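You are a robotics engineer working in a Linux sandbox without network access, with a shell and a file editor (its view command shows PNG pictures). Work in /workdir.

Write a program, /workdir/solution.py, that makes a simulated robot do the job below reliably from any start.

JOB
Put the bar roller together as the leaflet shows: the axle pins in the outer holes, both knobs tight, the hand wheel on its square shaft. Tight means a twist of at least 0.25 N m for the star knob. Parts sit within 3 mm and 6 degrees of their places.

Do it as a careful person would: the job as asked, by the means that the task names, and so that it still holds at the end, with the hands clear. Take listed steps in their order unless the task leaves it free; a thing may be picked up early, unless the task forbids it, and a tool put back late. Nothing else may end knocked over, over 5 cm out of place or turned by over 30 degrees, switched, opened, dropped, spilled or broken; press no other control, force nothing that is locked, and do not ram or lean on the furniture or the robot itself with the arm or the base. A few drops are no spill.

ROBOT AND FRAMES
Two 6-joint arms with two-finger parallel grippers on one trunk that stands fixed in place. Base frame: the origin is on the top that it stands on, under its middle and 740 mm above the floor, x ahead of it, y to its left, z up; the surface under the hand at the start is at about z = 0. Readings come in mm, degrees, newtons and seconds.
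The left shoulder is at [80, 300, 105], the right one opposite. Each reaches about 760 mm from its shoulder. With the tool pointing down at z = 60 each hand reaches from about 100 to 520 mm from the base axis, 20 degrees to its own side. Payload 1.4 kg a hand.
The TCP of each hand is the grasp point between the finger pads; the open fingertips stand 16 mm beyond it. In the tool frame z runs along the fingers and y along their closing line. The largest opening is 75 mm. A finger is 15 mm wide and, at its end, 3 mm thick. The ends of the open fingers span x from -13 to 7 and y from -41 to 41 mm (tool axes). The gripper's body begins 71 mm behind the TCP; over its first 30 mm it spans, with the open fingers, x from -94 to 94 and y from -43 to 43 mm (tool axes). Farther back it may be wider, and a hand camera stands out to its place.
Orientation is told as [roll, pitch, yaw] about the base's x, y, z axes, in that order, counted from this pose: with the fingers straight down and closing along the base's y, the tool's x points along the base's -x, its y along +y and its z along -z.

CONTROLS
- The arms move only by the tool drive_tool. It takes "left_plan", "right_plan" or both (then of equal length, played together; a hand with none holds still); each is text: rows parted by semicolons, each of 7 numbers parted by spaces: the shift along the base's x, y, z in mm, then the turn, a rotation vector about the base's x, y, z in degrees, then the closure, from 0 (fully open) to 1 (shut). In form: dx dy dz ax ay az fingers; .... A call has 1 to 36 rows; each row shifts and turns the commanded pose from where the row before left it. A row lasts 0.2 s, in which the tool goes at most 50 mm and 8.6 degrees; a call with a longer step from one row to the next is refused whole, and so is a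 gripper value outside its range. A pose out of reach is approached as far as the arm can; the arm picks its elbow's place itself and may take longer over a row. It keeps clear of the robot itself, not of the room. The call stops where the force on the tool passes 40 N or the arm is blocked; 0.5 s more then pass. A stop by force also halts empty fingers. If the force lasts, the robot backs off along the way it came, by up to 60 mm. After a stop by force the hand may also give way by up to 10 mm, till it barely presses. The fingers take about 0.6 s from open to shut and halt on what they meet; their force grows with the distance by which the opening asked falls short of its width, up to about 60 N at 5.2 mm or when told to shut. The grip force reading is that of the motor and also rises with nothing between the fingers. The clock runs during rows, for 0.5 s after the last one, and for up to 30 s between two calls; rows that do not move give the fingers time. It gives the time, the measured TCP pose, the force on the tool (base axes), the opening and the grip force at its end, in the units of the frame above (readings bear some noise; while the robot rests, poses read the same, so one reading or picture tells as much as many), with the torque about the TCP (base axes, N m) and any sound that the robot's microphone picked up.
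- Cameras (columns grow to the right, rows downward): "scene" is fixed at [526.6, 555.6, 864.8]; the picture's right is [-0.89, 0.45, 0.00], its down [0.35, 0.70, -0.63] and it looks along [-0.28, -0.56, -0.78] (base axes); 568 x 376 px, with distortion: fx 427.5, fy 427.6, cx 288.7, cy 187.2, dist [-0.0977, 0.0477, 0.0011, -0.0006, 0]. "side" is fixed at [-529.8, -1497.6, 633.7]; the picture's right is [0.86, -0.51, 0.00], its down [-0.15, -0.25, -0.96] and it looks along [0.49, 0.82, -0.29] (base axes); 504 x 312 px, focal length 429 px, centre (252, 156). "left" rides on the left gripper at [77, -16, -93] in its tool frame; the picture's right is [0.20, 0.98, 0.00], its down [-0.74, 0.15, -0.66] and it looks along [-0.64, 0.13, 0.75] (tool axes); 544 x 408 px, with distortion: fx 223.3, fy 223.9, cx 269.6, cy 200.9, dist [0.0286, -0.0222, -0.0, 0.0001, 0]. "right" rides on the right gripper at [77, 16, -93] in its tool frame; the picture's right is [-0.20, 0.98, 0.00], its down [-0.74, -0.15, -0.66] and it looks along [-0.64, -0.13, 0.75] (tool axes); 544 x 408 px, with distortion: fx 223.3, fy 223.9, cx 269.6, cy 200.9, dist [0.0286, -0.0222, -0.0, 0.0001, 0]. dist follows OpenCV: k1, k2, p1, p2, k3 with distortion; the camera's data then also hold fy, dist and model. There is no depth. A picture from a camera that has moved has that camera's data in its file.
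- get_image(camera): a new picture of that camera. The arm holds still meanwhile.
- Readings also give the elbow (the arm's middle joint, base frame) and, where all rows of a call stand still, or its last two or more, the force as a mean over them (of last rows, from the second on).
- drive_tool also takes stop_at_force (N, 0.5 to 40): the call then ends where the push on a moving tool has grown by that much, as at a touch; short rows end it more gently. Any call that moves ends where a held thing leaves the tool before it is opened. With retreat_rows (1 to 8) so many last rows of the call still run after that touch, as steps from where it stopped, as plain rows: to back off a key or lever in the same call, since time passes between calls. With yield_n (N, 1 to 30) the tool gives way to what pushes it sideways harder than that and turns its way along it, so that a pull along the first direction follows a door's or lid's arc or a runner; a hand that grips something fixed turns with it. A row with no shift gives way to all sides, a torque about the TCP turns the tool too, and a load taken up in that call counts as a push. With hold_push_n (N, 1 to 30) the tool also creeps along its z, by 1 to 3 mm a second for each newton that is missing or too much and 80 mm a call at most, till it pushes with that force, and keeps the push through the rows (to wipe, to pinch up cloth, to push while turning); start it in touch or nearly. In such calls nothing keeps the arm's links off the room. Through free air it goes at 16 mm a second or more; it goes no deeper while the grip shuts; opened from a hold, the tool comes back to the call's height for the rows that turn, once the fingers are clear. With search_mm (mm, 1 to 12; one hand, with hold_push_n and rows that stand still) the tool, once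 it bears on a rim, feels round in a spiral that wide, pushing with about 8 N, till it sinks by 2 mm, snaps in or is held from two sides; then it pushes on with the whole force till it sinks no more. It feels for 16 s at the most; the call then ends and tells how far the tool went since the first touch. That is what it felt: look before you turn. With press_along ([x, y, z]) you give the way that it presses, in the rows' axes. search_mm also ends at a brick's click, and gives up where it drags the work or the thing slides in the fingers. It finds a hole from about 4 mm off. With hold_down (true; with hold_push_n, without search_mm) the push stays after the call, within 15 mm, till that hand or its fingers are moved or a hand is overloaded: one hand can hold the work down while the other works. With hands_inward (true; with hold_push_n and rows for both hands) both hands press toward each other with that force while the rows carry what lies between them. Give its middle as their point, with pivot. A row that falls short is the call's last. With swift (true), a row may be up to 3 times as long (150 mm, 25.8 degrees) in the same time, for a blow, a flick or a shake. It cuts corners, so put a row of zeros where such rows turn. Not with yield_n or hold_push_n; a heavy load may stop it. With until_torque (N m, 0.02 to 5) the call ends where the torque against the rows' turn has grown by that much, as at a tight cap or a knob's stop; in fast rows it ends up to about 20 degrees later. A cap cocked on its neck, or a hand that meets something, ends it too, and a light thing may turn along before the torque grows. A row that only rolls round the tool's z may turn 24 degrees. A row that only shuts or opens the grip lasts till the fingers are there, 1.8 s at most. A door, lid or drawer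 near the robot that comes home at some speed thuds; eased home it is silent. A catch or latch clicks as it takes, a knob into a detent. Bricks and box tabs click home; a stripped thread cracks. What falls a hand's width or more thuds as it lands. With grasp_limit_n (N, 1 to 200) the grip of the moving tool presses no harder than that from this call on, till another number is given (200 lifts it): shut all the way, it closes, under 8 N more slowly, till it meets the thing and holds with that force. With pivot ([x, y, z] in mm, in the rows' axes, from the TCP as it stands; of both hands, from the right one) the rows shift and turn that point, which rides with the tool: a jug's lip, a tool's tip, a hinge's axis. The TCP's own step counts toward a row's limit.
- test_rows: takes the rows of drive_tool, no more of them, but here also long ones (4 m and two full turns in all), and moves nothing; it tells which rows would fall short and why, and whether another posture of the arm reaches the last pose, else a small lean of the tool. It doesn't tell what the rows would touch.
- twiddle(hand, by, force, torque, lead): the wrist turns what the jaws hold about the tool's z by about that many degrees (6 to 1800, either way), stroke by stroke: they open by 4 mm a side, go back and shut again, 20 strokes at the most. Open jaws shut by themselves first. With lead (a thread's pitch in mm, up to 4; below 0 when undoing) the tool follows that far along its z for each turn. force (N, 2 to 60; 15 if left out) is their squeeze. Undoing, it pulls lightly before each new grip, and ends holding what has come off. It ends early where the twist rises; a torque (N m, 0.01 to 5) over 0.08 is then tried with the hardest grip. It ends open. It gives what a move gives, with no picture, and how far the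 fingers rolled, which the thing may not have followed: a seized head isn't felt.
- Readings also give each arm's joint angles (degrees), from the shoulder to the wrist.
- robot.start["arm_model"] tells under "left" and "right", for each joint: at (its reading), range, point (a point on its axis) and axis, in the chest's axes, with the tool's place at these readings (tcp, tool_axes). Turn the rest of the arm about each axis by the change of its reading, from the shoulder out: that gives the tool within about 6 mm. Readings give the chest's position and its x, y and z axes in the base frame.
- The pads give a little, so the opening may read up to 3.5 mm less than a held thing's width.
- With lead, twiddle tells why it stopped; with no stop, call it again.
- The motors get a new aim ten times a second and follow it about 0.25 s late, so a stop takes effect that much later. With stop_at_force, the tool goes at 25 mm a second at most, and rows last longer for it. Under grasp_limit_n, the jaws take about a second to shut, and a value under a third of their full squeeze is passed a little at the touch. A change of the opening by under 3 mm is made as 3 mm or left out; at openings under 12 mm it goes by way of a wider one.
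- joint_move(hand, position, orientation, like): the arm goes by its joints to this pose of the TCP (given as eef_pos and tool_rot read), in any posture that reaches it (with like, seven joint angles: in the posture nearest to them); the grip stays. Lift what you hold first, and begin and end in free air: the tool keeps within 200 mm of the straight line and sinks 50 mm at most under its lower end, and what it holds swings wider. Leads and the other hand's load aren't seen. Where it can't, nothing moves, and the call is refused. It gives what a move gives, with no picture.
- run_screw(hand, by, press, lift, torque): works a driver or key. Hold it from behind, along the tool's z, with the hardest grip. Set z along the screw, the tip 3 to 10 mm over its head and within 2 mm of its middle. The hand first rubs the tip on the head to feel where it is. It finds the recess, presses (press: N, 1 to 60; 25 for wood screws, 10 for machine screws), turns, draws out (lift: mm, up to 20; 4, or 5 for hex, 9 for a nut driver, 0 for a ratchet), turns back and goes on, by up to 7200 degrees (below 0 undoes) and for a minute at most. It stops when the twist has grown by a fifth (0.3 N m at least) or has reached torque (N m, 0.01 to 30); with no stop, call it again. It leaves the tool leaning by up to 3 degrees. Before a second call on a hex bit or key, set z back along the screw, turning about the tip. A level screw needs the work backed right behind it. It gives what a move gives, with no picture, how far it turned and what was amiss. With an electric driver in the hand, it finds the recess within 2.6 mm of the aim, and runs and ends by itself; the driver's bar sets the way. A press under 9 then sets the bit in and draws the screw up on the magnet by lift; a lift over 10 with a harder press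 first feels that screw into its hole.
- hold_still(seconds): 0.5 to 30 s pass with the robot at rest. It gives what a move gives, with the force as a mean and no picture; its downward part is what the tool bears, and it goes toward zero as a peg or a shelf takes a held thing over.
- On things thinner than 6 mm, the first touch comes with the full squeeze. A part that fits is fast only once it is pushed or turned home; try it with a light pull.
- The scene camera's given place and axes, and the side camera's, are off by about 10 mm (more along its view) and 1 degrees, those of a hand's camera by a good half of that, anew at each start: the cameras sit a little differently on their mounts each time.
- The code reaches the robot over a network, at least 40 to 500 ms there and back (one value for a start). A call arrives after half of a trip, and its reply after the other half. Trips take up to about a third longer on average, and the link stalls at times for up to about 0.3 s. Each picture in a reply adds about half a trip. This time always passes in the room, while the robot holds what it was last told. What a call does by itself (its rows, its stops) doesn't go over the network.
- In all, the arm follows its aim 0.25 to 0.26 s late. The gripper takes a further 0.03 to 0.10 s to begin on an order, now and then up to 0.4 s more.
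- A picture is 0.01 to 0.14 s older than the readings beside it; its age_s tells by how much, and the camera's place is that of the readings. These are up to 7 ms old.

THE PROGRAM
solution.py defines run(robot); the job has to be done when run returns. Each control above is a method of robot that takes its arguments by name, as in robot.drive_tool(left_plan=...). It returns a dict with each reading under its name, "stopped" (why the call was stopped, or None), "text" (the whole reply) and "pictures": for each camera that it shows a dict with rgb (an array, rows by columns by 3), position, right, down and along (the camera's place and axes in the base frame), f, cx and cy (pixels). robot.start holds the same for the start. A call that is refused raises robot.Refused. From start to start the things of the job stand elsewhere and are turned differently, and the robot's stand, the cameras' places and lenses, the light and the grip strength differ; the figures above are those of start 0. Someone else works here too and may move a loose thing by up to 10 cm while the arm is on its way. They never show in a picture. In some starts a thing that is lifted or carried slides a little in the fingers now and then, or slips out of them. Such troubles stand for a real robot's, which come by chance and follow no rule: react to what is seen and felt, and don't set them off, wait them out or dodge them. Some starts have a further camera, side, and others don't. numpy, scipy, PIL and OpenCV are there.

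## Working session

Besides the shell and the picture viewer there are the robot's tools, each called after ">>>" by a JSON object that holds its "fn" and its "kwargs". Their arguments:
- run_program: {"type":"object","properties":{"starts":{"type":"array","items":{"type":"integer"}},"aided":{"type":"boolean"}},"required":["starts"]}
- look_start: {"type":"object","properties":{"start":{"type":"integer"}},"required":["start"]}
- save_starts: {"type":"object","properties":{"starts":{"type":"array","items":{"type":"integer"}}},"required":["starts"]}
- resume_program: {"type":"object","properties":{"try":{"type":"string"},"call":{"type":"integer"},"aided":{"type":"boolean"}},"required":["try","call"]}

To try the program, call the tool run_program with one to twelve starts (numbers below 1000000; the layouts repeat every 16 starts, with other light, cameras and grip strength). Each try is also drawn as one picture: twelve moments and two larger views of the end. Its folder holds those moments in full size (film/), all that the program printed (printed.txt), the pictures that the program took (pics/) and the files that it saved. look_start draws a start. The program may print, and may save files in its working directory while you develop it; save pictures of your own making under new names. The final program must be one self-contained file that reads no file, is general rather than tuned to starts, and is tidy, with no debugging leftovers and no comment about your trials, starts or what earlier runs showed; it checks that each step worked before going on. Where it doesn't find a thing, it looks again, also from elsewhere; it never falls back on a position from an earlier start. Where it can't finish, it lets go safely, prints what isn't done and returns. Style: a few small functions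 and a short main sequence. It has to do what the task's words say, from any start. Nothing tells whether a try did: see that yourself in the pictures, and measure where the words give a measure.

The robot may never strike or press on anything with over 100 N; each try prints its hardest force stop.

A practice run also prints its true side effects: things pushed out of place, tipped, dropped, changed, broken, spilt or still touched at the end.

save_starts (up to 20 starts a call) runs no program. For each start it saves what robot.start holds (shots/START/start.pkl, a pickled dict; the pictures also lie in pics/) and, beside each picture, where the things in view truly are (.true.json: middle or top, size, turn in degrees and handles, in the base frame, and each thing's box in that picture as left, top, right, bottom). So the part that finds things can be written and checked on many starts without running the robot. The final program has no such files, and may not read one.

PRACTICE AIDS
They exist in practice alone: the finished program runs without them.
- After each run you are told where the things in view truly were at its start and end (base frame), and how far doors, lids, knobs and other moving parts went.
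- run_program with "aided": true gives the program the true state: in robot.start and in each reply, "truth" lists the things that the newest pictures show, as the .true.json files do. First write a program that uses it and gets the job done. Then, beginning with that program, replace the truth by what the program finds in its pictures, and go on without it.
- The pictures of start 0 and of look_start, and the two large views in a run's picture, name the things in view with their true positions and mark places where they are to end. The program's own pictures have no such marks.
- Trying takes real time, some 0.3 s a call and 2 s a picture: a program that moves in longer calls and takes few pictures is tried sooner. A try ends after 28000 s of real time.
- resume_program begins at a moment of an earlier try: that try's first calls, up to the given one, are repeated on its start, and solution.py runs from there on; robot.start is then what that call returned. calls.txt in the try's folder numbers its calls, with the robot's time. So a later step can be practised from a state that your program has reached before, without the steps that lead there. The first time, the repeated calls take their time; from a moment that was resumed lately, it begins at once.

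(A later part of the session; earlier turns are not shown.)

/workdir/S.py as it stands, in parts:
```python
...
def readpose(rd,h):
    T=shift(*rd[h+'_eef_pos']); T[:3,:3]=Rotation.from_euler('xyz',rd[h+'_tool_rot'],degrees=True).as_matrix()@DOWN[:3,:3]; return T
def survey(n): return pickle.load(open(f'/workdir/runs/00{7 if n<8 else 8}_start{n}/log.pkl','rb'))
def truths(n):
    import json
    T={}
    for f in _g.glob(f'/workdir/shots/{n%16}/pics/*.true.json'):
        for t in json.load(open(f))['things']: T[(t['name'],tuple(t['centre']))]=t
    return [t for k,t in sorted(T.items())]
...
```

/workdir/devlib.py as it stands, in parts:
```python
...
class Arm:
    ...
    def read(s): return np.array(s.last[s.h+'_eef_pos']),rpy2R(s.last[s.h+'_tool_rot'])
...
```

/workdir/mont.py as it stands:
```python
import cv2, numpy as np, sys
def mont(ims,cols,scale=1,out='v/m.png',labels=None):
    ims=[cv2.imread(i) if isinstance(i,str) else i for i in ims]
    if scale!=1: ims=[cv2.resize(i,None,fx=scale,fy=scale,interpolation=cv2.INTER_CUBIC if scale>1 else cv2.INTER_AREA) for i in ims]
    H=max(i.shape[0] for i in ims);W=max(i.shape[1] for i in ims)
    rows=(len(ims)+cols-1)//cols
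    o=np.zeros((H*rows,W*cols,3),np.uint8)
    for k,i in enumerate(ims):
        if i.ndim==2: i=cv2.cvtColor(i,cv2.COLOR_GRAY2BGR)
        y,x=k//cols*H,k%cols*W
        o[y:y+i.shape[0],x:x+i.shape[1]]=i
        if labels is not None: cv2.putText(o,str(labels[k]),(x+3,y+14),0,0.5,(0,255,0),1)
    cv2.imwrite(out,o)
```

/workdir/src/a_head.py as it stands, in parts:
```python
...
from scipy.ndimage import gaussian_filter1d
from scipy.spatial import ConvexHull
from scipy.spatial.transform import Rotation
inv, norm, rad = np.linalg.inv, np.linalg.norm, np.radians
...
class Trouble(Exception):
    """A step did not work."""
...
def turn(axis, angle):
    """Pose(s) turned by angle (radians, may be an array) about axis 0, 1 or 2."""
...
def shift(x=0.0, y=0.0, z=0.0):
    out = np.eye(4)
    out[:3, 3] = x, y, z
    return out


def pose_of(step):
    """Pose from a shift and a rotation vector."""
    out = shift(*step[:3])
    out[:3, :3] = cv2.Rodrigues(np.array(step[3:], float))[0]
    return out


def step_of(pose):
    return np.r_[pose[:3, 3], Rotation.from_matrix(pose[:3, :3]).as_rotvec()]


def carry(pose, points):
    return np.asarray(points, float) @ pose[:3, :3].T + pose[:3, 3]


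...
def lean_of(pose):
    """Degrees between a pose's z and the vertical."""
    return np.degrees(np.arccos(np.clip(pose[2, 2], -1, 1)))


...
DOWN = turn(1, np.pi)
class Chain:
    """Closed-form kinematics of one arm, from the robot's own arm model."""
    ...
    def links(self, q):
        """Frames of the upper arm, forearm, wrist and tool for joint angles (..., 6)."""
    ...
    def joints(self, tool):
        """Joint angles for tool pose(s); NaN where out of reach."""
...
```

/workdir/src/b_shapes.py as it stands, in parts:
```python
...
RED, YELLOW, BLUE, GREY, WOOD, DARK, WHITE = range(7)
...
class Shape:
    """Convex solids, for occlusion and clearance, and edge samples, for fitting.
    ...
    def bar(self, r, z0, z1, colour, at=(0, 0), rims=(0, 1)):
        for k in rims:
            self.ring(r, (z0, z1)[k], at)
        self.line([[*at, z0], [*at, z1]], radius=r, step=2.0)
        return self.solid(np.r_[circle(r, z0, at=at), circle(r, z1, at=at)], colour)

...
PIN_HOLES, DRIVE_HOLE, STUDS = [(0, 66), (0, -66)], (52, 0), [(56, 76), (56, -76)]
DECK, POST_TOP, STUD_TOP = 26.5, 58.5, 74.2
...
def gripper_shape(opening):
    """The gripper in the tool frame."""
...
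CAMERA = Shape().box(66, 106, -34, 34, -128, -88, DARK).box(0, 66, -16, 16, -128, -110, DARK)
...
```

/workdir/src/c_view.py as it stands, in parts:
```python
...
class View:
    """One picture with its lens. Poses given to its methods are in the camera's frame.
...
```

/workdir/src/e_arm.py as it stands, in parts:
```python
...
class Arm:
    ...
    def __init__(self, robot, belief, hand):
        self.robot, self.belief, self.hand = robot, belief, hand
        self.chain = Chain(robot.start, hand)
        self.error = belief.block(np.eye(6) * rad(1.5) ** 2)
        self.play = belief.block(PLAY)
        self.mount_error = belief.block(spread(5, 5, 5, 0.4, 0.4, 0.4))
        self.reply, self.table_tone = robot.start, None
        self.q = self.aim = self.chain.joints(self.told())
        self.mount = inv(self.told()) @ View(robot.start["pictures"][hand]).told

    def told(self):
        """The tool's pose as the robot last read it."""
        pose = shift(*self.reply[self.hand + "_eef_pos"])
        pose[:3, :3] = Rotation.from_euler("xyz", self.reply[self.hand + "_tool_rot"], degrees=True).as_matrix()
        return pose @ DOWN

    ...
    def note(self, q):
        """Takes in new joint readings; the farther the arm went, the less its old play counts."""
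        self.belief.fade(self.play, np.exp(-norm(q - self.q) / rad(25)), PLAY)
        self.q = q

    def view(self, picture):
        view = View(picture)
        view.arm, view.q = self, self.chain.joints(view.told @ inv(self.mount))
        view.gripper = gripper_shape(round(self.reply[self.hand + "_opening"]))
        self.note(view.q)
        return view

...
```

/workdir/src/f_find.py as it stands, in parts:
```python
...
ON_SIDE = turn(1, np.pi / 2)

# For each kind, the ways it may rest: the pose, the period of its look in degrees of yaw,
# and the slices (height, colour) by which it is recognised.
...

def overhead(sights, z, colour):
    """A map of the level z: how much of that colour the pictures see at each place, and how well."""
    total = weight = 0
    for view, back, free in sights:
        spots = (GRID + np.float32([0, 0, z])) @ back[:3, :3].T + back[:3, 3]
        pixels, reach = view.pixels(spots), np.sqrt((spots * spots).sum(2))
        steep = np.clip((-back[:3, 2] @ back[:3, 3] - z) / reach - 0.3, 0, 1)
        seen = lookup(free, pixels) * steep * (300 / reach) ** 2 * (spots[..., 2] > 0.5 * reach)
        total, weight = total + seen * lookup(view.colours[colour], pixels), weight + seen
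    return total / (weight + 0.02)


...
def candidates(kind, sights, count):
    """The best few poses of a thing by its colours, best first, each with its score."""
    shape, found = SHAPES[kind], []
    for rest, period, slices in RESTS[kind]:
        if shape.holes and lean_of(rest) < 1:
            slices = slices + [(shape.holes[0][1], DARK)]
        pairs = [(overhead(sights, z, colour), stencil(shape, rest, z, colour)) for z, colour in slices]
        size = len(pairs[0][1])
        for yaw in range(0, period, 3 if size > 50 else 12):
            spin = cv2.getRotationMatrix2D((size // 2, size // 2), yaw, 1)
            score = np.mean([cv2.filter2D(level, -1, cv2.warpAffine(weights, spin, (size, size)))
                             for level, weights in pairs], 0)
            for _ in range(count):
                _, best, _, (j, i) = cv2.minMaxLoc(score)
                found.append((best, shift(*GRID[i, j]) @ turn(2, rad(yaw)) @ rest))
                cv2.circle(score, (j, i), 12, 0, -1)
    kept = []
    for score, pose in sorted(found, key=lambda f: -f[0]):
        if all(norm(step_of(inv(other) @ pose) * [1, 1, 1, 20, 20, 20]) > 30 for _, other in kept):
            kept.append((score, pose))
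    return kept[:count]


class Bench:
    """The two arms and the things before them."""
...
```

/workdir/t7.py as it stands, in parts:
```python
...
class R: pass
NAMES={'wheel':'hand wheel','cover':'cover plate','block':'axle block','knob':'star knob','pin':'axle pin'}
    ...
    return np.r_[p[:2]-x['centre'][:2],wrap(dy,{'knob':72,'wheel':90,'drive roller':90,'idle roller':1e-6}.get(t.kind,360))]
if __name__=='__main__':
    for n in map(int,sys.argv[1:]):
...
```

```bash
cd /workdir; python - <<'E'
s=open('src/f_find.py').read()
a=s.index('# For each kind'); b=s.index('def overhead')
s=s[:a]+'''# For each kind, the ways it may rest: the pose, the yaws to try, and the slices (height, colour)
# by which it is recognised.
RESTS = {
    "base": [(np.eye(4), range(0, 360, 5), [(22, BLUE)])],
    "leaflet": [(np.eye(4), range(-45, 46, 3), [(4, WHITE), (44, YELLOW)])],
    "block": [(np.eye(4), range(0, 360, 5), [(18, WOOD)])],
    "cover": [(np.eye(4), range(0, 360, 4), [(5, GREY)])],
    "wheel": [(np.eye(4), range(0, 90, 5), [(20, YELLOW)])],
    "knob": [(np.eye(4), range(0, 72, 12), [(18, RED)])],
    "idle roller": [(np.eye(4), [0], [(27, GREY)]), (shift(-15, 0, 22) @ ON_SIDE, range(0, 180, 12), [(22, GREY)])],
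    "drive roller": [(np.eye(4), [0], [(27, YELLOW), (70, GREY)]),
                     (shift(-30, 0, 22) @ ON_SIDE, range(0, 360, 8), [(22, YELLOW), (22, GREY)])],
    "pin": [(shift(-34, 0, 6) @ ON_SIDE, range(0, 180, 6), [(6, GREY)])],
}


'''+s[b:]
s=s.replace("for rest, period, slices in","for rest, yaws, slices in").replace("for yaw in range(0, period, 3 if size > 50 else 12):","for yaw in yaws:")
open('src/f_find.py','w').write(s)
E
python - <<'E'
from S import *
for n in range(0,16,2):
    s,L=survey(n)
    for h in('left','right'):
        C=Chain(s,h); prev=rad(s['arm_model'][h]['at'])[[0,1,3,4,5,6]]; E=[];Dm=[]
        for l in L:
            if l['h']!=h: continue
            q=C.joints(readpose(l['read'],h)); E.append(np.degrees(l['aim']-q)); Dm.append(np.degrees(l['aim']-prev)); prev=l['aim']
        E=np.array(E);Dm=np.array(Dm); up=np.array([np.mean(E[Dm[:,j]>1.9,j]) for j in range(6)]); dn=np.array([np.mean(E[Dm[:,j]<-1.9,j]) for j in range(6)])
        print(n,h[0],'mid',(up+dn)/2,'half',(up-dn)/2)
        if n==0 and h=='left': print(np.c_[Dm.round(),E])
E
```

```text
0 l mid [ 0.1  -0.02  0.07 -0.17  0.04  0.11] half [0.14 0.47 0.47 0.49 0.46 0.54]
[[ -7.   -26.     6.    -0.    -1.    38.     0.2   -0.83   0.38  -0.07  -0.19   0.79]
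 [ -4.   -10.     0.     0.    -4.    41.     0.2   -0.44   0.15  -0.23  -0.19   0.75]
 [ 12.    -8.    17.     2.     1.    -3.     0.4   -0.94   1.49  -0.12   0.71  -0.15]
 [ 18.     8.   -17.    -2.    -1.     3.     0.52  -0.03   0.24  -0.97  -0.01   0.55]
 [  6.     0.     4.     1.     6.   -80.    -0.05  -0.1    0.69   0.22   0.36  -0.49]
 [ 28.    -2.     6.     1.     3.   -37.     0.13  -0.59   0.52   0.69   0.61  -0.66]
 [  6.    -6.     7.     0.     2.   -40.     0.2   -0.23   0.3    0.24   0.54  -0.4 ]
 [-21.    19.   -19.    -4.    -2.    -5.    -0.35   0.92  -1.04  -0.34  -0.53  -0.44]
 [-43.   -12.     8.     3.    -3.     7.    -0.21   0.06  -0.14   0.76  -0.55   0.53]]
0 r mid [-0.01  0.19 -0.31  0.14 -0.06 -0.  ] half [0.32 0.59 0.66 0.47 0.61 0.52]
2 l mid [ 0.06 -0.06 -0.09  0.04 -0.08  0.08] half [0.3  0.47 0.59 0.32 0.49 0.46]
2 r mid [ 0.2  -0.   -0.15  0.07  0.06  0.21] half [0.13 0.48 0.58 0.51 0.32 0.46]
4 l mid [ 0.09 -0.01 -0.1  -0.02  0.02  0.12] half [0.13 0.62 0.77 0.43 0.52 0.34]
4 r mid [-0.1   0.14 -0.19  0.04 -0.2  -0.06] half [0.29 0.49 0.51 0.61 0.66 0.38]
6 l mid [ 0.1  -0.05  0.02  0.07 -0.04  0.09] half [0.48 0.39 0.4  0.77 0.65 0.23]
6 r mid [ 0.26  0.07 -0.03 -0.07  0.01  0.21] half [0.28 0.35 0.29 0.52 0.46 0.57]
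8 l mid [ 0.04  0.04 -0.03 -0.   -0.02  0.08] half [0.19 0.5  0.48 0.39 0.39 0.44]
8 r mid [-0.15 -0.19 -0.01  0.01 -0.12 -0.08] half [0.3  0.3  0.5  0.53 0.6  0.25]
10 l mid [-0.01  0.1  -0.3   0.09  0.01 -0.  ] half [0.19 0.46 0.69 0.46 0.52 0.31]
10 r mid [ 0.06  0.11 -0.29 -0.01 -0.06  0.11] half [0.3  0.53 0.73 0.32 0.42 0.37]
12 l mid [-0.09 -0.07  0.03 -0.04 -0.14 -0.14] half [0.21 0.37 0.39 0.79 0.47 0.35]
12 r mid [ 0.08  0.12 -0.31  0.11 -0.02  0.12] half [0.15 0.64 0.95 0.36 0.34 0.36]
14 l mid [ 0.02  0.03 -0.12  0.02  0.07 -0.02] half [0.14 0.53 0.61 0.42 0.42 0.32]
14 r mid [ 0.03 -0.02 -0.06  0.05 -0.14  0.04] half [0.13 0.41 0.49 0.45 0.46 0.47]
```

```bash
cd /workdir; python - <<'E'
s=open('src/e_arm.py').read()
s=s.replace('''        self.q = self.aim = self.chain.joints(self.told())
''','''        self.q = self.aim = self.chain.joints(self.told())
        self.lead = np.outer([-1, 1], rad([0.2, 0.45, 0.5, 0.45, 0.45, 0.4]))
        self.closure, self.load = 0.0, None
''')
s=s.replace('''    def view(self, picture):''','''    @property
    def opening(self):
        return self.reply[self.hand + "_opening"]

    def joints(self, tool):
        """The joint readings at which the tool truly has this pose (or these poses)."""
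        return self.chain.joints(tool) - self.belief.mean[self.error] - self.belief.mean[self.play]

    def take(self, reply):
        self.reply = reply
        self.note(self.chain.joints(self.told()))

    def rows(self, path, speed):
        """Rows that carry the command through these joint angles, at so many mm a row."""
        poses = [self.chain.tool(self.aim)]
        for a, b in zip([self.aim, *path], path):
            fine = steps_along(self.chain.tool(np.linspace(a, b, 11)))
            count = 10 * max(norm(fine[:, :3], axis=1).max() / speed, norm(fine[:, 3:], axis=1).max() / 7.5)
            poses += list(self.chain.tool(np.linspace(a, b, int(count) + 2)[1:]))
        return steps_along(np.array(poses))

    def drive(self, path, speed=35, rest=0, **options):
        """Sends the command through these joint angles. Returns why it was stopped, if it was."""
        rows = np.r_[self.rows(path, speed), np.zeros((rest, 6))]
        for first in range(0, len(rows), 36):
            plan = ";".join(" ".join(f"{v:.4f}" for v in (*row, self.closure)) for row in rows[first:first + 36])
            self.take(self.robot.drive_tool(**{self.hand + "_plan": plan}, **options))
            if self.reply["stopped"]:
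                self.aim = self.q
                return self.reply["stopped"]
        self.aim = path[-1]
        return None

    def rebase(self):
        """In free air: makes sure that the robot's command is where this program takes it to be."""
        pose = self.chain.tool(self.aim)
        angles = Rotation.from_matrix((pose @ DOWN)[:3, :3]).as_euler("xyz", degrees=True)
        self.take(self.robot.joint_move(hand=self.hand, position=pose[:3, 3].tolist(), orientation=angles.tolist()))

    def grip(self, opening, **options):
        self.closure = float(np.clip(1 - opening / 75, 0, 1))
        self.drive([self.aim], **options)

    def glide(self, goal, speed=12, learn=True, **options):
        """Moves the tool along a straight line, leading each joint by its friction."""
        before, here = self.q, self.pose()
        step = step_of(inv(here) @ goal)
        parts = np.linspace(0, 1, int(norm(step[:3]) / 15) + 2)
        path = self.joints(np.array([here @ pose_of(part * step) for part in parts]))
        if not np.isfinite(path).all():
            raise Trouble("a pose is out of reach")
        moving, upward = np.abs(path[-1] - before) > rad(0.02), np.diff(path, axis=0) > 0
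        aims = np.where(moving, path[1:] + np.where(upward, self.lead[1], self.lead[0]), self.aim)
        stopped = self.drive(list(np.clip(aims, self.chain.low + 0.005, self.chain.high - 0.005)), speed, **options)
        if learn and not stopped:
            lag, stuck = self.aim - self.q, np.abs(self.q - before) < rad(0.03)
            for j in np.flatnonzero(moving):
                side = int(upward[-1, j])
                self.lead[side, j] = np.clip(lag[j] + stuck[j] * (2 * side - 1) * rad(0.04), -0.04, 0.04)
        return stopped

    def settle(self, goal, point=(0, 0, 0), within=0.5, tries=6):
        """Glides until a point of the tool is where the goal puts it. Returns how far off it stays."""
        for _ in range(tries):
            self.glide(goal)
            miss = carry(self.pose(), point) - carry(goal, point)
            off = max(norm(miss * [1, 1, 0.5]), 50 * norm(step_of(inv(goal) @ self.pose())[3:]))
            self.trace.append(round(off, 1))
            if off < within:
                break
        return off

    def view(self, picture):''')
s=s.replace('round(self.reply[self.hand + "_opening"])','round(self.opening)')
s=s.replace("self.closure, self.load = 0.0, None\n","self.closure, self.load, self.trace = 0.0, None, []\n")
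open('src/e_arm.py','w').write(s)
s=open('src/a_head.py').read()
s=s.replace('''def carry(pose''','''def steps_along(poses):
    """Shifts and rotation vectors (degrees), in the base's axes, from each pose to the next."""
    turns = Rotation.from_matrix(poses[1:, :3, :3] @ poses[:-1, :3, :3].transpose(0, 2, 1))
    return np.c_[np.diff(poses[:, :3, 3], axis=0), turns.as_rotvec(degrees=True)]


def carry(pose''').replace('''    return np.asarray(points, float) @ pose[:3, :3].T + pose[:3, 3]
''','''    """Points under a pose; under several poses, one set of points for each."""
    moved = np.asarray(points, float) @ np.swapaxes(pose[..., :3, :3], -1, -2)
    return moved + (pose[:3, 3] if pose.ndim == 2 else pose[..., None, :3, 3])
''')
s=s.replace("from scipy.spatial import ConvexHull","from scipy.spatial import ConvexHull, KDTree")
open('src/a_head.py','w').write(s)
E
cat > src/g_room.py <<'E'

# ---------------------------------------------------------------- keeping clear

CORNER, EXTENT, TILE = np.array([-160, -680]), np.array([900, 1200]), 1.5
STAND = Shape().bar(52, 0, 110, GREY).bar(30, 0, 700, GREY, (-10, 0))
STAND.bar(55, 0, 150, GREY, (60, 300)).bar(55, 0, 150, GREY, (60, -300))
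WRIST = np.array([(0, 0, -45), (0, 0, 0), (45, 0, 0), (35, 0, 45), (0, 0, 74)])
LINK = np.outer(np.arange(50, 260, 40), Z)


def heights(solids, grow):
    """A map of the highest point over each tile, of the table and these solids grown by so much."""
    top = np.full((EXTENT / TILE).astype(int), np.float32(grow))
    top[[0, -1]] = top[:, [0, -1]] = 9999
    for pose, corners, planes in solids:
        corners, planes = carry(pose, corners)[:, :2] - CORNER, planes @ inv(pose)
        low, high = (np.clip(edge / TILE, 0, top.shape).astype(int)
                     for edge in (corners.min(0) - grow, corners.max(0) + grow + TILE))
        x, y = (CORNER[k] + TILE * (np.arange(low[k], high[k]) + 0.5) for k in (0, 1))
        ceiling, floor = np.inf, -np.inf
        for a, b, c, d in planes:
            z = (grow - d - a * x[:, None] - b * y) / (max(c, 1e-4) if c > -1e-4 else c)
            ceiling, floor = (np.minimum(ceiling, z), floor) if c > -1e-4 else (ceiling, np.maximum(floor, z))
        patch = top[low[0]:high[0], low[1]:high[1]]
        np.maximum(patch, np.where(ceiling > floor, ceiling, 0), out=patch)
    return top


def limbs(arm, q):
    """Middles of the balls, 40 mm in radius, that hold the upper arm, the forearm with the wrist, and the hand."""
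    upper, fore, wrist, tool = arm.chain.links(q + arm.belief.mean[arm.error])
    hand = carry(tool, [(x, y, -85) for x in (-75, -20, 35, 85) for y in (-35, 35)] + [(0, 0, -20)])
    return carry(upper, LINK), np.concatenate([carry(fore, LINK), carry(wrist, WRIST)], -2), hand


class Room:
    """What one arm has to keep clear of, as things stand now."""

    def __init__(self, bench, arm, placed=()):
        """placed: things, with their poses, to be counted where they are not yet."""
        self.arm, self.maps = arm, {}
        other = next(a for a in bench.arms if a is not arm)
        self.other = KDTree(np.concatenate(limbs(other, other.q)))
        poses = {t: t.pose() for t in bench.things if t.known and t.parent not in bench.arms} | dict(placed)
        self.solids = [(pose, corners, planes) for shape, pose in
                       [(STAND, np.eye(4))] + [(t.shape, p) for t, p in poses.items()]
                       for corners, planes, _ in shape.solids]

    def above(self, points, grow):
        """Whether each set of points keeps this far from the things."""
        if grow not in self.maps:
            self.maps[grow] = heights(self.solids, grow)
        tiles = np.clip((points[..., :2] - CORNER) / TILE, 0, np.array(self.maps[grow].shape) - 1).astype(int)
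        return (points[..., 2] > self.maps[grow][tiles[..., 0], tiles[..., 1]]).all(-1)

    def free(self, q, opening, near, far, load=np.zeros((0, 3))):
        """For each posture, whether the fingers and the load keep near mm clear, and the rest far mm."""
        good = self.arm.chain.margin(q) > 3
        q, tool = q[good], self.arm.pose(q=q[good])
        skin = gripper_shape(round(opening)).skin
        tips, body = np.r_[skin[skin[:, 2] > -30], load], np.r_[skin[skin[:, 2] <= -30], CAMERA.skin][::2]
        upper, fore, hand = limbs(self.arm, q)
        good[good] = (self.above(carry(tool, tips), near) & self.above(carry(tool, body), far) & self.above(fore, 48)
                      & (self.other.query(np.concatenate([fore, hand], 1))[0].min(1, initial=999) > 105)
                      & (norm(upper[:, None] - hand[:, :, None], axis=3).min((1, 2), initial=999) > 80))
        return good

    def route(self, goal):
        """Postures through which the arm reaches the goal well clear of everything."""
        arm, rise = self.arm, rad([0, -1, 0, 0.3, 0, 0])
        load = carry(inv(arm.pose()) @ arm.load.pose(), arm.load.shape.skin) if arm.load else np.zeros((0, 3))
        raised = lambda q, by: np.minimum(q + by * rise, arm.chain.high - rad(4))
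        folded = lambda q: np.r_[q[0], PARK[1:5], q[5]]
        routes = [[raised(arm.q, a), raised(goal, b), goal] for a, b in sorted(product((0, 6, 14, 26), repeat=2), key=sum)]
        routes += [[raised(arm.q, a), folded(arm.q), folded(goal), raised(goal, a), goal] for a in (0, 14)]
        for near, far in ((16, 26), (7, 12)):
            for route in routes:
                path = np.concatenate([np.linspace(a, b, int(np.degrees(norm(b - a)) / 1.5) + 2)
                                       for a, b in zip([arm.q, *route], route)])
                tool = arm.pose(q=path)[:, :3, 3]
                ends = np.minimum(norm(tool - tool[0], axis=1), norm(tool - tool[-1], axis=1)) < 25
                if self.free(path[~ends], arm.opening, near, far, load).all() \\
                        and self.free(path[ends], arm.opening, 2.5, 7, load).all():
                    return route
        raise Trouble("no clear way for the arm")


PARK = rad([0, -30, 110, 80, 90, 0])


def travel(bench, arm, goal):
    """Takes an arm through free air to a posture."""
    route = Room(bench, arm).route(goal)
    route = [b for a, b in zip([arm.q, *route], route) if norm(b - a) > 1e-6]
    if route and arm.drive(route, rest=1):
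        raise Trouble("the arm met something on its way")

E
cat > src/h_plan.py <<'E'

# ---------------------------------------------------------------- choosing a grasp

# Where a part goes on the base, how high above that place it first meets anything, the turns it may
# have there, and its holds: grasp point, width, and turns of the fingers about the part's z.
Job = namedtuple("Job", "height stroke turns holds")
ROUND = range(0, 360, 15)
JOBS = {
    "pin": Job(6.5, 20, ROUND, [((0, 0, 56), 12, ROUND)]),
    "idle roller": Job(DECK, 48, ROUND, [((0, 0, 19.5), 44, ROUND)]),
    "drive roller": Job(12, 14.5, ROUND, [((0, 0, 68), 15, ROUND)]),
    "cover": Job(POST_TOP, 54.5, [0], [((15, 0, 25), 40, (0, 180)), ((15, 0, 25), 13, (90, 270))]),
    "knob": Job(64.5, 9.7, ROUND, [((0, 0, 19.5), 35, range(18, 360, 36))]),
    "wheel": Job(93, 20, range(0, 360, 90), [((0, 0, 34), 26, range(45, 360, 90))]),
}
Plan = namedtuple("Plan", "cost arm grasp width seat")
SPARE = 16


def strain(room, tools, rise, opening):
    """How awkward each tool pose is, to come down to from so much higher; inf where it cannot be."""
    arm = room.arm
    q, high = arm.joints(tools), arm.joints(shift(z=rise) @ tools)
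    good = room.free(q, opening, 2.5, 7)
    good[good] = room.free(high[good], opening, 7, 12)
    q, high, cost = q[good], high[good], np.full(len(tools), np.inf)
    lever = norm((carry(arm.chain.links(q)[2], WRIST[-1:])[:, 0] - tools[good, :3, 3])[:, :2], axis=1)
    margin = np.minimum(arm.chain.margin(q), arm.chain.margin(high))
    cost[good] = (lever / 80 + np.clip(1 - margin / 10, 0, 1) + np.abs(q[:, 5]) / 5 + np.abs(q[:, 1]) / 3
                  + ~room.free(q, opening, 2.5, 12) + 0.5 * ~room.free(q, opening, 2.5, 26))
    return cost


def rise_over(part, pose, tools):
    """How far tools have to rise for the fingers to be well above a part."""
    return carry(pose, part.shape.skin)[:, 2].max() + 28 - tools[:, 2, 3].min()


def plan(bench, part, seat, arms):
    """The best arm, grasp (the tool's pose in the part's frame) and turn of the seat; None if there is none."""
    job, pose, best = JOBS[part.kind], part.pose(), None
    tilts = range(0, 46, 5) if lean_of(pose) < 20 else range(-100, 101, 10)
    seats = seat @ turn(2, rad(job.turns))
    for arm in arms:
        room = Room(bench, arm)
        for (point, width, turns), tilt in product(job.holds, tilts):
            grasps = shift(*point) @ turn(2, rad(turns)) @ turn(1, -rad(tilt)) @ DOWN
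            picks = strain(room, pose @ grasps, max(rise_over(part, pose, pose @ grasps), 35), width + SPARE)
            for k in np.argsort(picks)[:1 if len(seats) > 4 else 4]:
                if picks[k] < (best.cost if best else np.inf):
                    costs = picks[k] + 1.5 * strain(room, seats @ grasps[k], job.stroke + 15, width + SPARE)
                    if costs.min() < (best.cost if best else np.inf):
                        best = Plan(costs.min(), arm, grasps[k], width, seats[costs.argmin()])
    return best

E
cat > t9.py <<'E'
from t7 import *
SEATS={'pin':PIN_HOLES,'idle roller':PIN_HOLES,'drive roller':[DRIVE_HOLE],'cover':[(0,0)],'knob':STUDS,'wheel':[DRIVE_HOLE]}
BASES={0:(315,-79),1:(214,-178),2:(315,-78),3:(316,-131),4:(265,-180),5:(316,21),6:(322,-25),7:(315,25),8:(325,-182),9:(315,-180),10:(316,-70),11:(316,-83),12:(318,-62),13:(318,-181),14:(317,-81),15:(316,-179)}
def truth_bench(n):
    s=pickle.load(open(f'shots/{n}/start.pkl','rb')); r=R(); r.start=s; b=Bench(r); T=truths(n)
    b.base.put(shift(*BASES[n]),ON_TABLE)
    for t in b.things[1:]:
        x=[x for x in T if x['name']==NAMES.get(t.kind,t.kind)][0]; T.remove(x); yaw=rad(x['yaw']+(90 if t.kind in('cover','leaflet') else 0))
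        p=shift(*x['centre'][:2],5 if t.kind=='pin' else 0)@turn(2,yaw)@shift({'cover':-27,'leaflet':-96}.get(t.kind,0))
        if x['tilt']>45: p=shift(*x['centre'][:2])@turn(2,rad(-16))@shift(-50.5,0,22)@ON_SIDE
        t.put(p,ON_TABLE)
    for a in b.arms: a.q=a.aim=PARK
    return b
if __name__=='__main__':
  for n in map(int,sys.argv[1:]):
    b=truth_bench(n); out=[]; t0=time.time()
    for kind,ats in SEATS.items():
        for part,at in zip(sorted(b.all(kind),key=lambda t:-t.pose()[1,3]),ats):
            seat=b.base.pose()@shift(*at,JOBS[kind].height); p=plan(b,part,seat,b.arms)
            out.append(kind[:2]+(' NONE' if p is None else ' %s%.1f t%.0f r%.0f/%.0f'%(p.arm.hand[0],p.cost,lean_of(DOWN@p.grasp),*[np.degrees(p.arm.joints(x@p.grasp)[5]) for x in(part.pose(),p.seat)])))
            part.put(seat,ON_TABLE)
    print(n,' | '.join(out),'%.0fs'%(time.time()-t0),flush=True)
E
export OMP_NUM_THREADS=1; (python t9.py 0 1 2 3 4 5 6 7 > v/a.txt &  python t9.py 8 9 10 11 12 13 14 15 > v/b.txt; wait); cat v/a.txt v/b.txt
```

```text
Traceback (most recent call last):
  File "/workdir/t9.py", line 1, in <module>
    from t7 import *
  File "/workdir/t7.py", line 1, in <module>
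    from S import *
  File "/workdir/S.py", line 2, in <module>
    for _f in sorted(_g.glob('/workdir/src/*.py')): exec(compile(open(_f).read(),_f,'exec'))
                                                         ~~~~~~~^^^^^^^^^^^^^^^^^^^^^^^^^^^
  File "/workdir/src/g_room.py", line 82
    if self.free(path[~ends], arm.opening, near, far, load).all() \\
                                                                   ^
SyntaxError: unexpected character after line continuation character
Traceback (most recent call last):
  File "/workdir/t9.py", line 1, in <module>
    from t7 import *
  File "/workdir/t7.py", line 1, in <module>
    from S import *
  File "/workdir/S.py", line 2, in <module>
    for _f in sorted(_g.glob('/workdir/src/*.py')): exec(compile(open(_f).read(),_f,'exec'))
                                                         ~~~~~~~^^^^^^^^^^^^^^^^^^^^^^^^^^^
  File "/workdir/src/g_room.py", line 82
    if self.free(path[~ends], arm.opening, near, far, load).all() \\
                                                                   ^
SyntaxError: unexpected character after line continuation character
```

```bash
cd /workdir; sed -i 's/all() \\\\$/all() \\/' src/g_room.py; export OMP_NUM_THREADS=1; (python t9.py 0 1 2 3 4 5 6 7 > v/a.txt &  python t9.py 8 9 10 11 12 13 14 15 > v/b.txt; wait) 2>&1 | tail -8; cat v/a.txt v/b.txt
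```

```text
0 pi l1.3 t10 r46/6 | pi l2.4 t20 r86/-14 | id l1.7 t10 r4/6 | id r1.9 t10 r32/1 | dr r1.9 t10 r-2/5 | co r1.4 t10 r-12/37 | kn r2.2 t10 r-11/-13 | kn r1.1 t15 r72/79 | wh r1.8 t20 r30/-9 2s
1 pi l1.4 t10 r27/23 | pi r1.4 t10 r-4/46 | id l2.3 t15 r0/24 | id r3.2 t10 r24/46 | dr r1.8 t10 r-3/1 | co r6.8 t45 r-110/-73 | kn r1.2 t10 r-60/-10 | kn NONE | wh r0.4 t10 r-16/-13 1s
2 pi l0.9 t10 r-3/5 | pi l2.2 t20 r-86/0 | id l2.1 t10 r-62/5 | id r1.7 t10 r6/1 | dr l3.3 t20 r67/6 | co r2.4 t15 r-103/39 | kn r1.3 t10 r30/-10 | kn r1.0 t15 r-1/82 | wh r1.8 t20 r32/-9 1s
3 pi l1.1 t10 r6/10 | pi r2.0 t20 r1/69 | id l2.4 t10 r31/10 | id r1.5 t10 r23/6 | dr r1.8 t10 r-5/-1 | co r1.3 t10 r-8/30 | kn r1.3 t10 r13/-15 | kn r1.1 t15 r-63/-82 | wh r2.3 t25 r-22/-16 2s
4 pi l1.7 t15 r87/18 | pi r1.3 t10 r62/-0 | id l2.4 t15 r-3/18 | id r1.5 t10 r5/-0 | dr r2.0 t10 r1/-5 | co NONE | kn r1.0 t15 r82/-17 | kn r2.7 t5 r15/50 | wh r1.0 t15 r-12/-19 1s
5 pi l0.8 t10 r-4/-5 | pi l1.2 t10 r2/37 | id l1.7 t10 r31/-5 | id r1.7 t10 r-1/-0 | dr l2.1 t10 r3/-3 | co NONE | kn l1.5 t15 r26/-47 | kn r1.7 t15 r78/-51 | wh r1.8 t20 r-64/1 1s
6 pi l1.1 t10 r-39/-0 | pi l1.7 t15 r-89/-4 | id l1.5 t10 r-0/-0 | id r2.0 t10 r-69/-6 | dr r2.0 t10 r3/-4 | co r2.4 t15 r-41/44 | kn l2.6 t25 r88/-73 | kn r1.1 t15 r-90/-54 | wh r2.4 t25 r-48/-4 1s
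7 pi l0.8 t10 r1/-5 | pi l1.0 t10 r-5/-6 | id l1.5 t10 r-5/-5 | id l1.7 t10 r1/-6 | dr l1.9 t10 r-3/-3 | co r2.8 t20 r80/50 | kn l1.2 t15 r-44/-60 | kn r1.2 t15 r74/-47 | wh r1.8 t20 r-2/2 1s
8 pi l2.1 t15 r-5/12 | pi r1.6 t15 r3/-4 | id l3.1 t20 r-21/12 | id r1.7 t10 r40/-4 | dr NONE | co NONE | kn r1.4 t10 r-49/-27 | kn NONE | wh r0.7 t10 r-16/-23 2s
9 pi r1.0 t10 r5/20 | pi r0.7 t10 r0/-3 | id r1.8 t10 r3/-8 | id r1.5 t10 r7/-3 | dr r1.9 t10 r7/6 | co NONE | kn NONE | kn r1.0 t15 r-82/-88 | wh r2.2 t25 r-43/70 1s
10 pi l1.2 t10 r40/5 | pi l2.3 t20 r-84/-0 | id l2.5 t15 r-49/5 | id r1.4 t10 r-1/2 | dr l2.8 t15 r3/5 | co r2.0 t10 r-88/38 | kn r3.5 t35 r-97/80 | kn r1.6 t15 r-14/83 | wh r1.1 t15 r-34/-8 1s
11 pi l1.0 t10 r-7/6 | pi l2.3 t20 r85/0 | id l1.7 t10 r-2/6 | id r2.2 t10 r-44/1 | dr r1.9 t10 r-2/5 | co r1.4 t10 r7/37 | kn r1.6 t10 r-55/-13 | kn r1.7 t10 r39/76 | wh r1.1 t15 r44/-10 2s
12 pi l0.9 t10 r7/4 | pi l2.3 t20 r82/-16 | id l1.9 t10 r-41/4 | id r1.6 t10 r4/3 | dr r1.9 t10 r-6/7 | co NONE | kn r1.7 t10 r-55/-14 | kn r1.1 t15 r-13/-56 | wh r1.3 t15 r-27/-7 1s
13 pi l1.8 t15 r7/13 | pi r1.0 t10 r33/-3 | id r2.3 t15 r-4/5 | id r1.8 t10 r-50/-3 | dr r2.4 t15 r0/6 | co r7.3 t45 r91/-80 | kn r1.6 t15 r-88/-21 | kn r1.0 t15 r-87/-88 | wh r0.7 t10 r16/-23 1s
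14 pi l1.1 t10 r3/20 | pi l2.2 t20 r-79/0 | id l1.7 t10 r7/6 | id r2.9 t20 r35/1 | dr r1.9 t10 r-6/5 | co NONE | kn r1.7 t10 r95/-16 | kn r1.6 t15 r-86/78 | wh r1.2 t15 r24/-9 1s
15 pi l1.7 t15 r-2/13 | pi r0.8 t10 r1/-3 | id l3.1 t20 r4/13 | id r1.6 t10 r-3/-3 | dr r2.1 t10 r41/6 | co r1.3 t10 r43/23 | kn r1.0 t10 r85/-18 | kn r1.0 t15 r-88/89 | wh r3.2 t35 r30/74 1s
```

```bash
cd /workdir; python - <<'E'
s=open('src/h_plan.py').read()
s=s.replace("tilts = range(0, 46, 5) if lean_of(pose) < 20 else range(-100, 101, 10)","tilts = range(-40, 46, 5) if lean_of(pose) < 20 else range(-105, 106, 5)")
s=s.replace("job.stroke + 15, width + SPARE)","job.stroke + 15, width + RELEASE)").replace("SPARE = 16","SPARE, RELEASE = 16, 9")
open('src/h_plan.py','w').write(s)
E
export OMP_NUM_THREADS=1; (python t9.py 1 4 5 8 > v/a.txt &  python t9.py 9 12 13 14 > v/b.txt; wait) 2>&1 | tail -8; cat v/a.txt v/b.txt
python - <<'E'
from S import *
ims=[]
for n,k in ((8,10),(8,11),(9,11),(1,11),(1,15),(12,2)):
    s,L=survey(n); v=View(L[k]['pic']); im=cv2.resize(v.rgb[:,:,::-1],None,fx=1,fy=1); im=(255*(im/255.)**.7).astype(np.uint8)
    ims.append(im)
s=pickle.load(open('shots/8/start.pkl','rb'))
ims=[cv2.resize(pickle.load(open(f'shots/{n}/start.pkl','rb'))['pictures']['scene']['rgb'][:,:,::-1],None,fx=1.6,fy=1.6,interpolation=cv2.INTER_CUBIC) for n in (8,9,1,12)]
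mont([(255*(i/255.)**.7).astype(np.uint8) for i in ims],2)
E
```

```text
1 pi l1.4 t10 r27/23 | pi r1.4 t10 r-4/46 | id l2.3 t15 r0/24 | id r3.2 t10 r24/46 | dr r1.8 t10 r-3/1 | co r5.7 t35 r-97/-66 | kn r1.2 t10 r-60/-10 | kn NONE | wh r0.4 t10 r-16/-13 2s
4 pi l1.6 t15 r87/4 | pi r1.3 t10 r62/-0 | id l2.4 t15 r-3/18 | id r1.5 t10 r5/-0 | dr r2.0 t10 r1/-5 | co r5.6 t35 r55/-71 | kn r1.0 t15 r82/-17 | kn r2.6 t5 r15/36 | wh r1.0 t15 r-12/-19 2s
5 pi l0.8 t10 r-4/-5 | pi l1.2 t10 r2/37 | id l1.8 t10 r31/9 | id l1.9 t10 r6/22 | dr l2.1 t10 r3/-3 | co r5.8 t35 r71/-40 | kn l1.5 t15 r26/-47 | kn r1.7 t15 r78/-51 | wh r1.8 t20 r-64/1 2s
8 pi l2.0 t15 r-5/-2 | pi r1.6 t15 r3/-4 | id l3.1 t20 r-21/-2 | id r1.7 t10 r40/-4 | dr NONE | co r5.8 t10 r-29/99 | kn r1.4 t10 r-49/-27 | kn NONE | wh r0.7 t10 r-16/-23 2s
9 pi r1.0 t10 r5/20 | pi r0.7 t10 r0/-3 | id r1.8 t10 r3/-8 | id r1.5 t10 r7/-3 | dr r1.9 t10 r7/6 | co r6.0 t10 r-100/100 | kn NONE | kn r1.0 t15 r-82/-88 | wh r2.2 t25 r-43/70 2s
12 pi l0.9 t10 r7/4 | pi l2.3 t20 r82/-16 | id l2.1 t10 r-41/18 | id r1.7 t10 r4/18 | dr r1.9 t10 r-6/7 | co r5.7 t35 r100/-51 | kn r1.7 t10 r-55/-14 | kn r1.1 t15 r-13/-56 | wh r1.3 t15 r-27/-7 2s
13 pi l1.7 t15 r7/-2 | pi r1.0 t10 r33/-3 | id r2.3 t15 r-4/5 | id r1.8 t10 r-50/-3 | dr r2.4 t15 r0/6 | co r5.4 t35 r84/-75 | kn r1.6 t15 r-88/-21 | kn r1.0 t15 r-87/-88 | wh r0.7 t10 r16/-23 2s
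14 pi l0.9 t10 r3/6 | pi l2.2 t20 r-79/0 | id r1.8 t10 r-12/3 | id r2.9 t20 r35/1 | dr r1.9 t10 r-6/5 | co r5.6 t35 r64/-54 | kn r1.7 t10 r95/-16 | kn r1.6 t15 r-86/78 | wh r1.2 t15 r24/-9 2s
```

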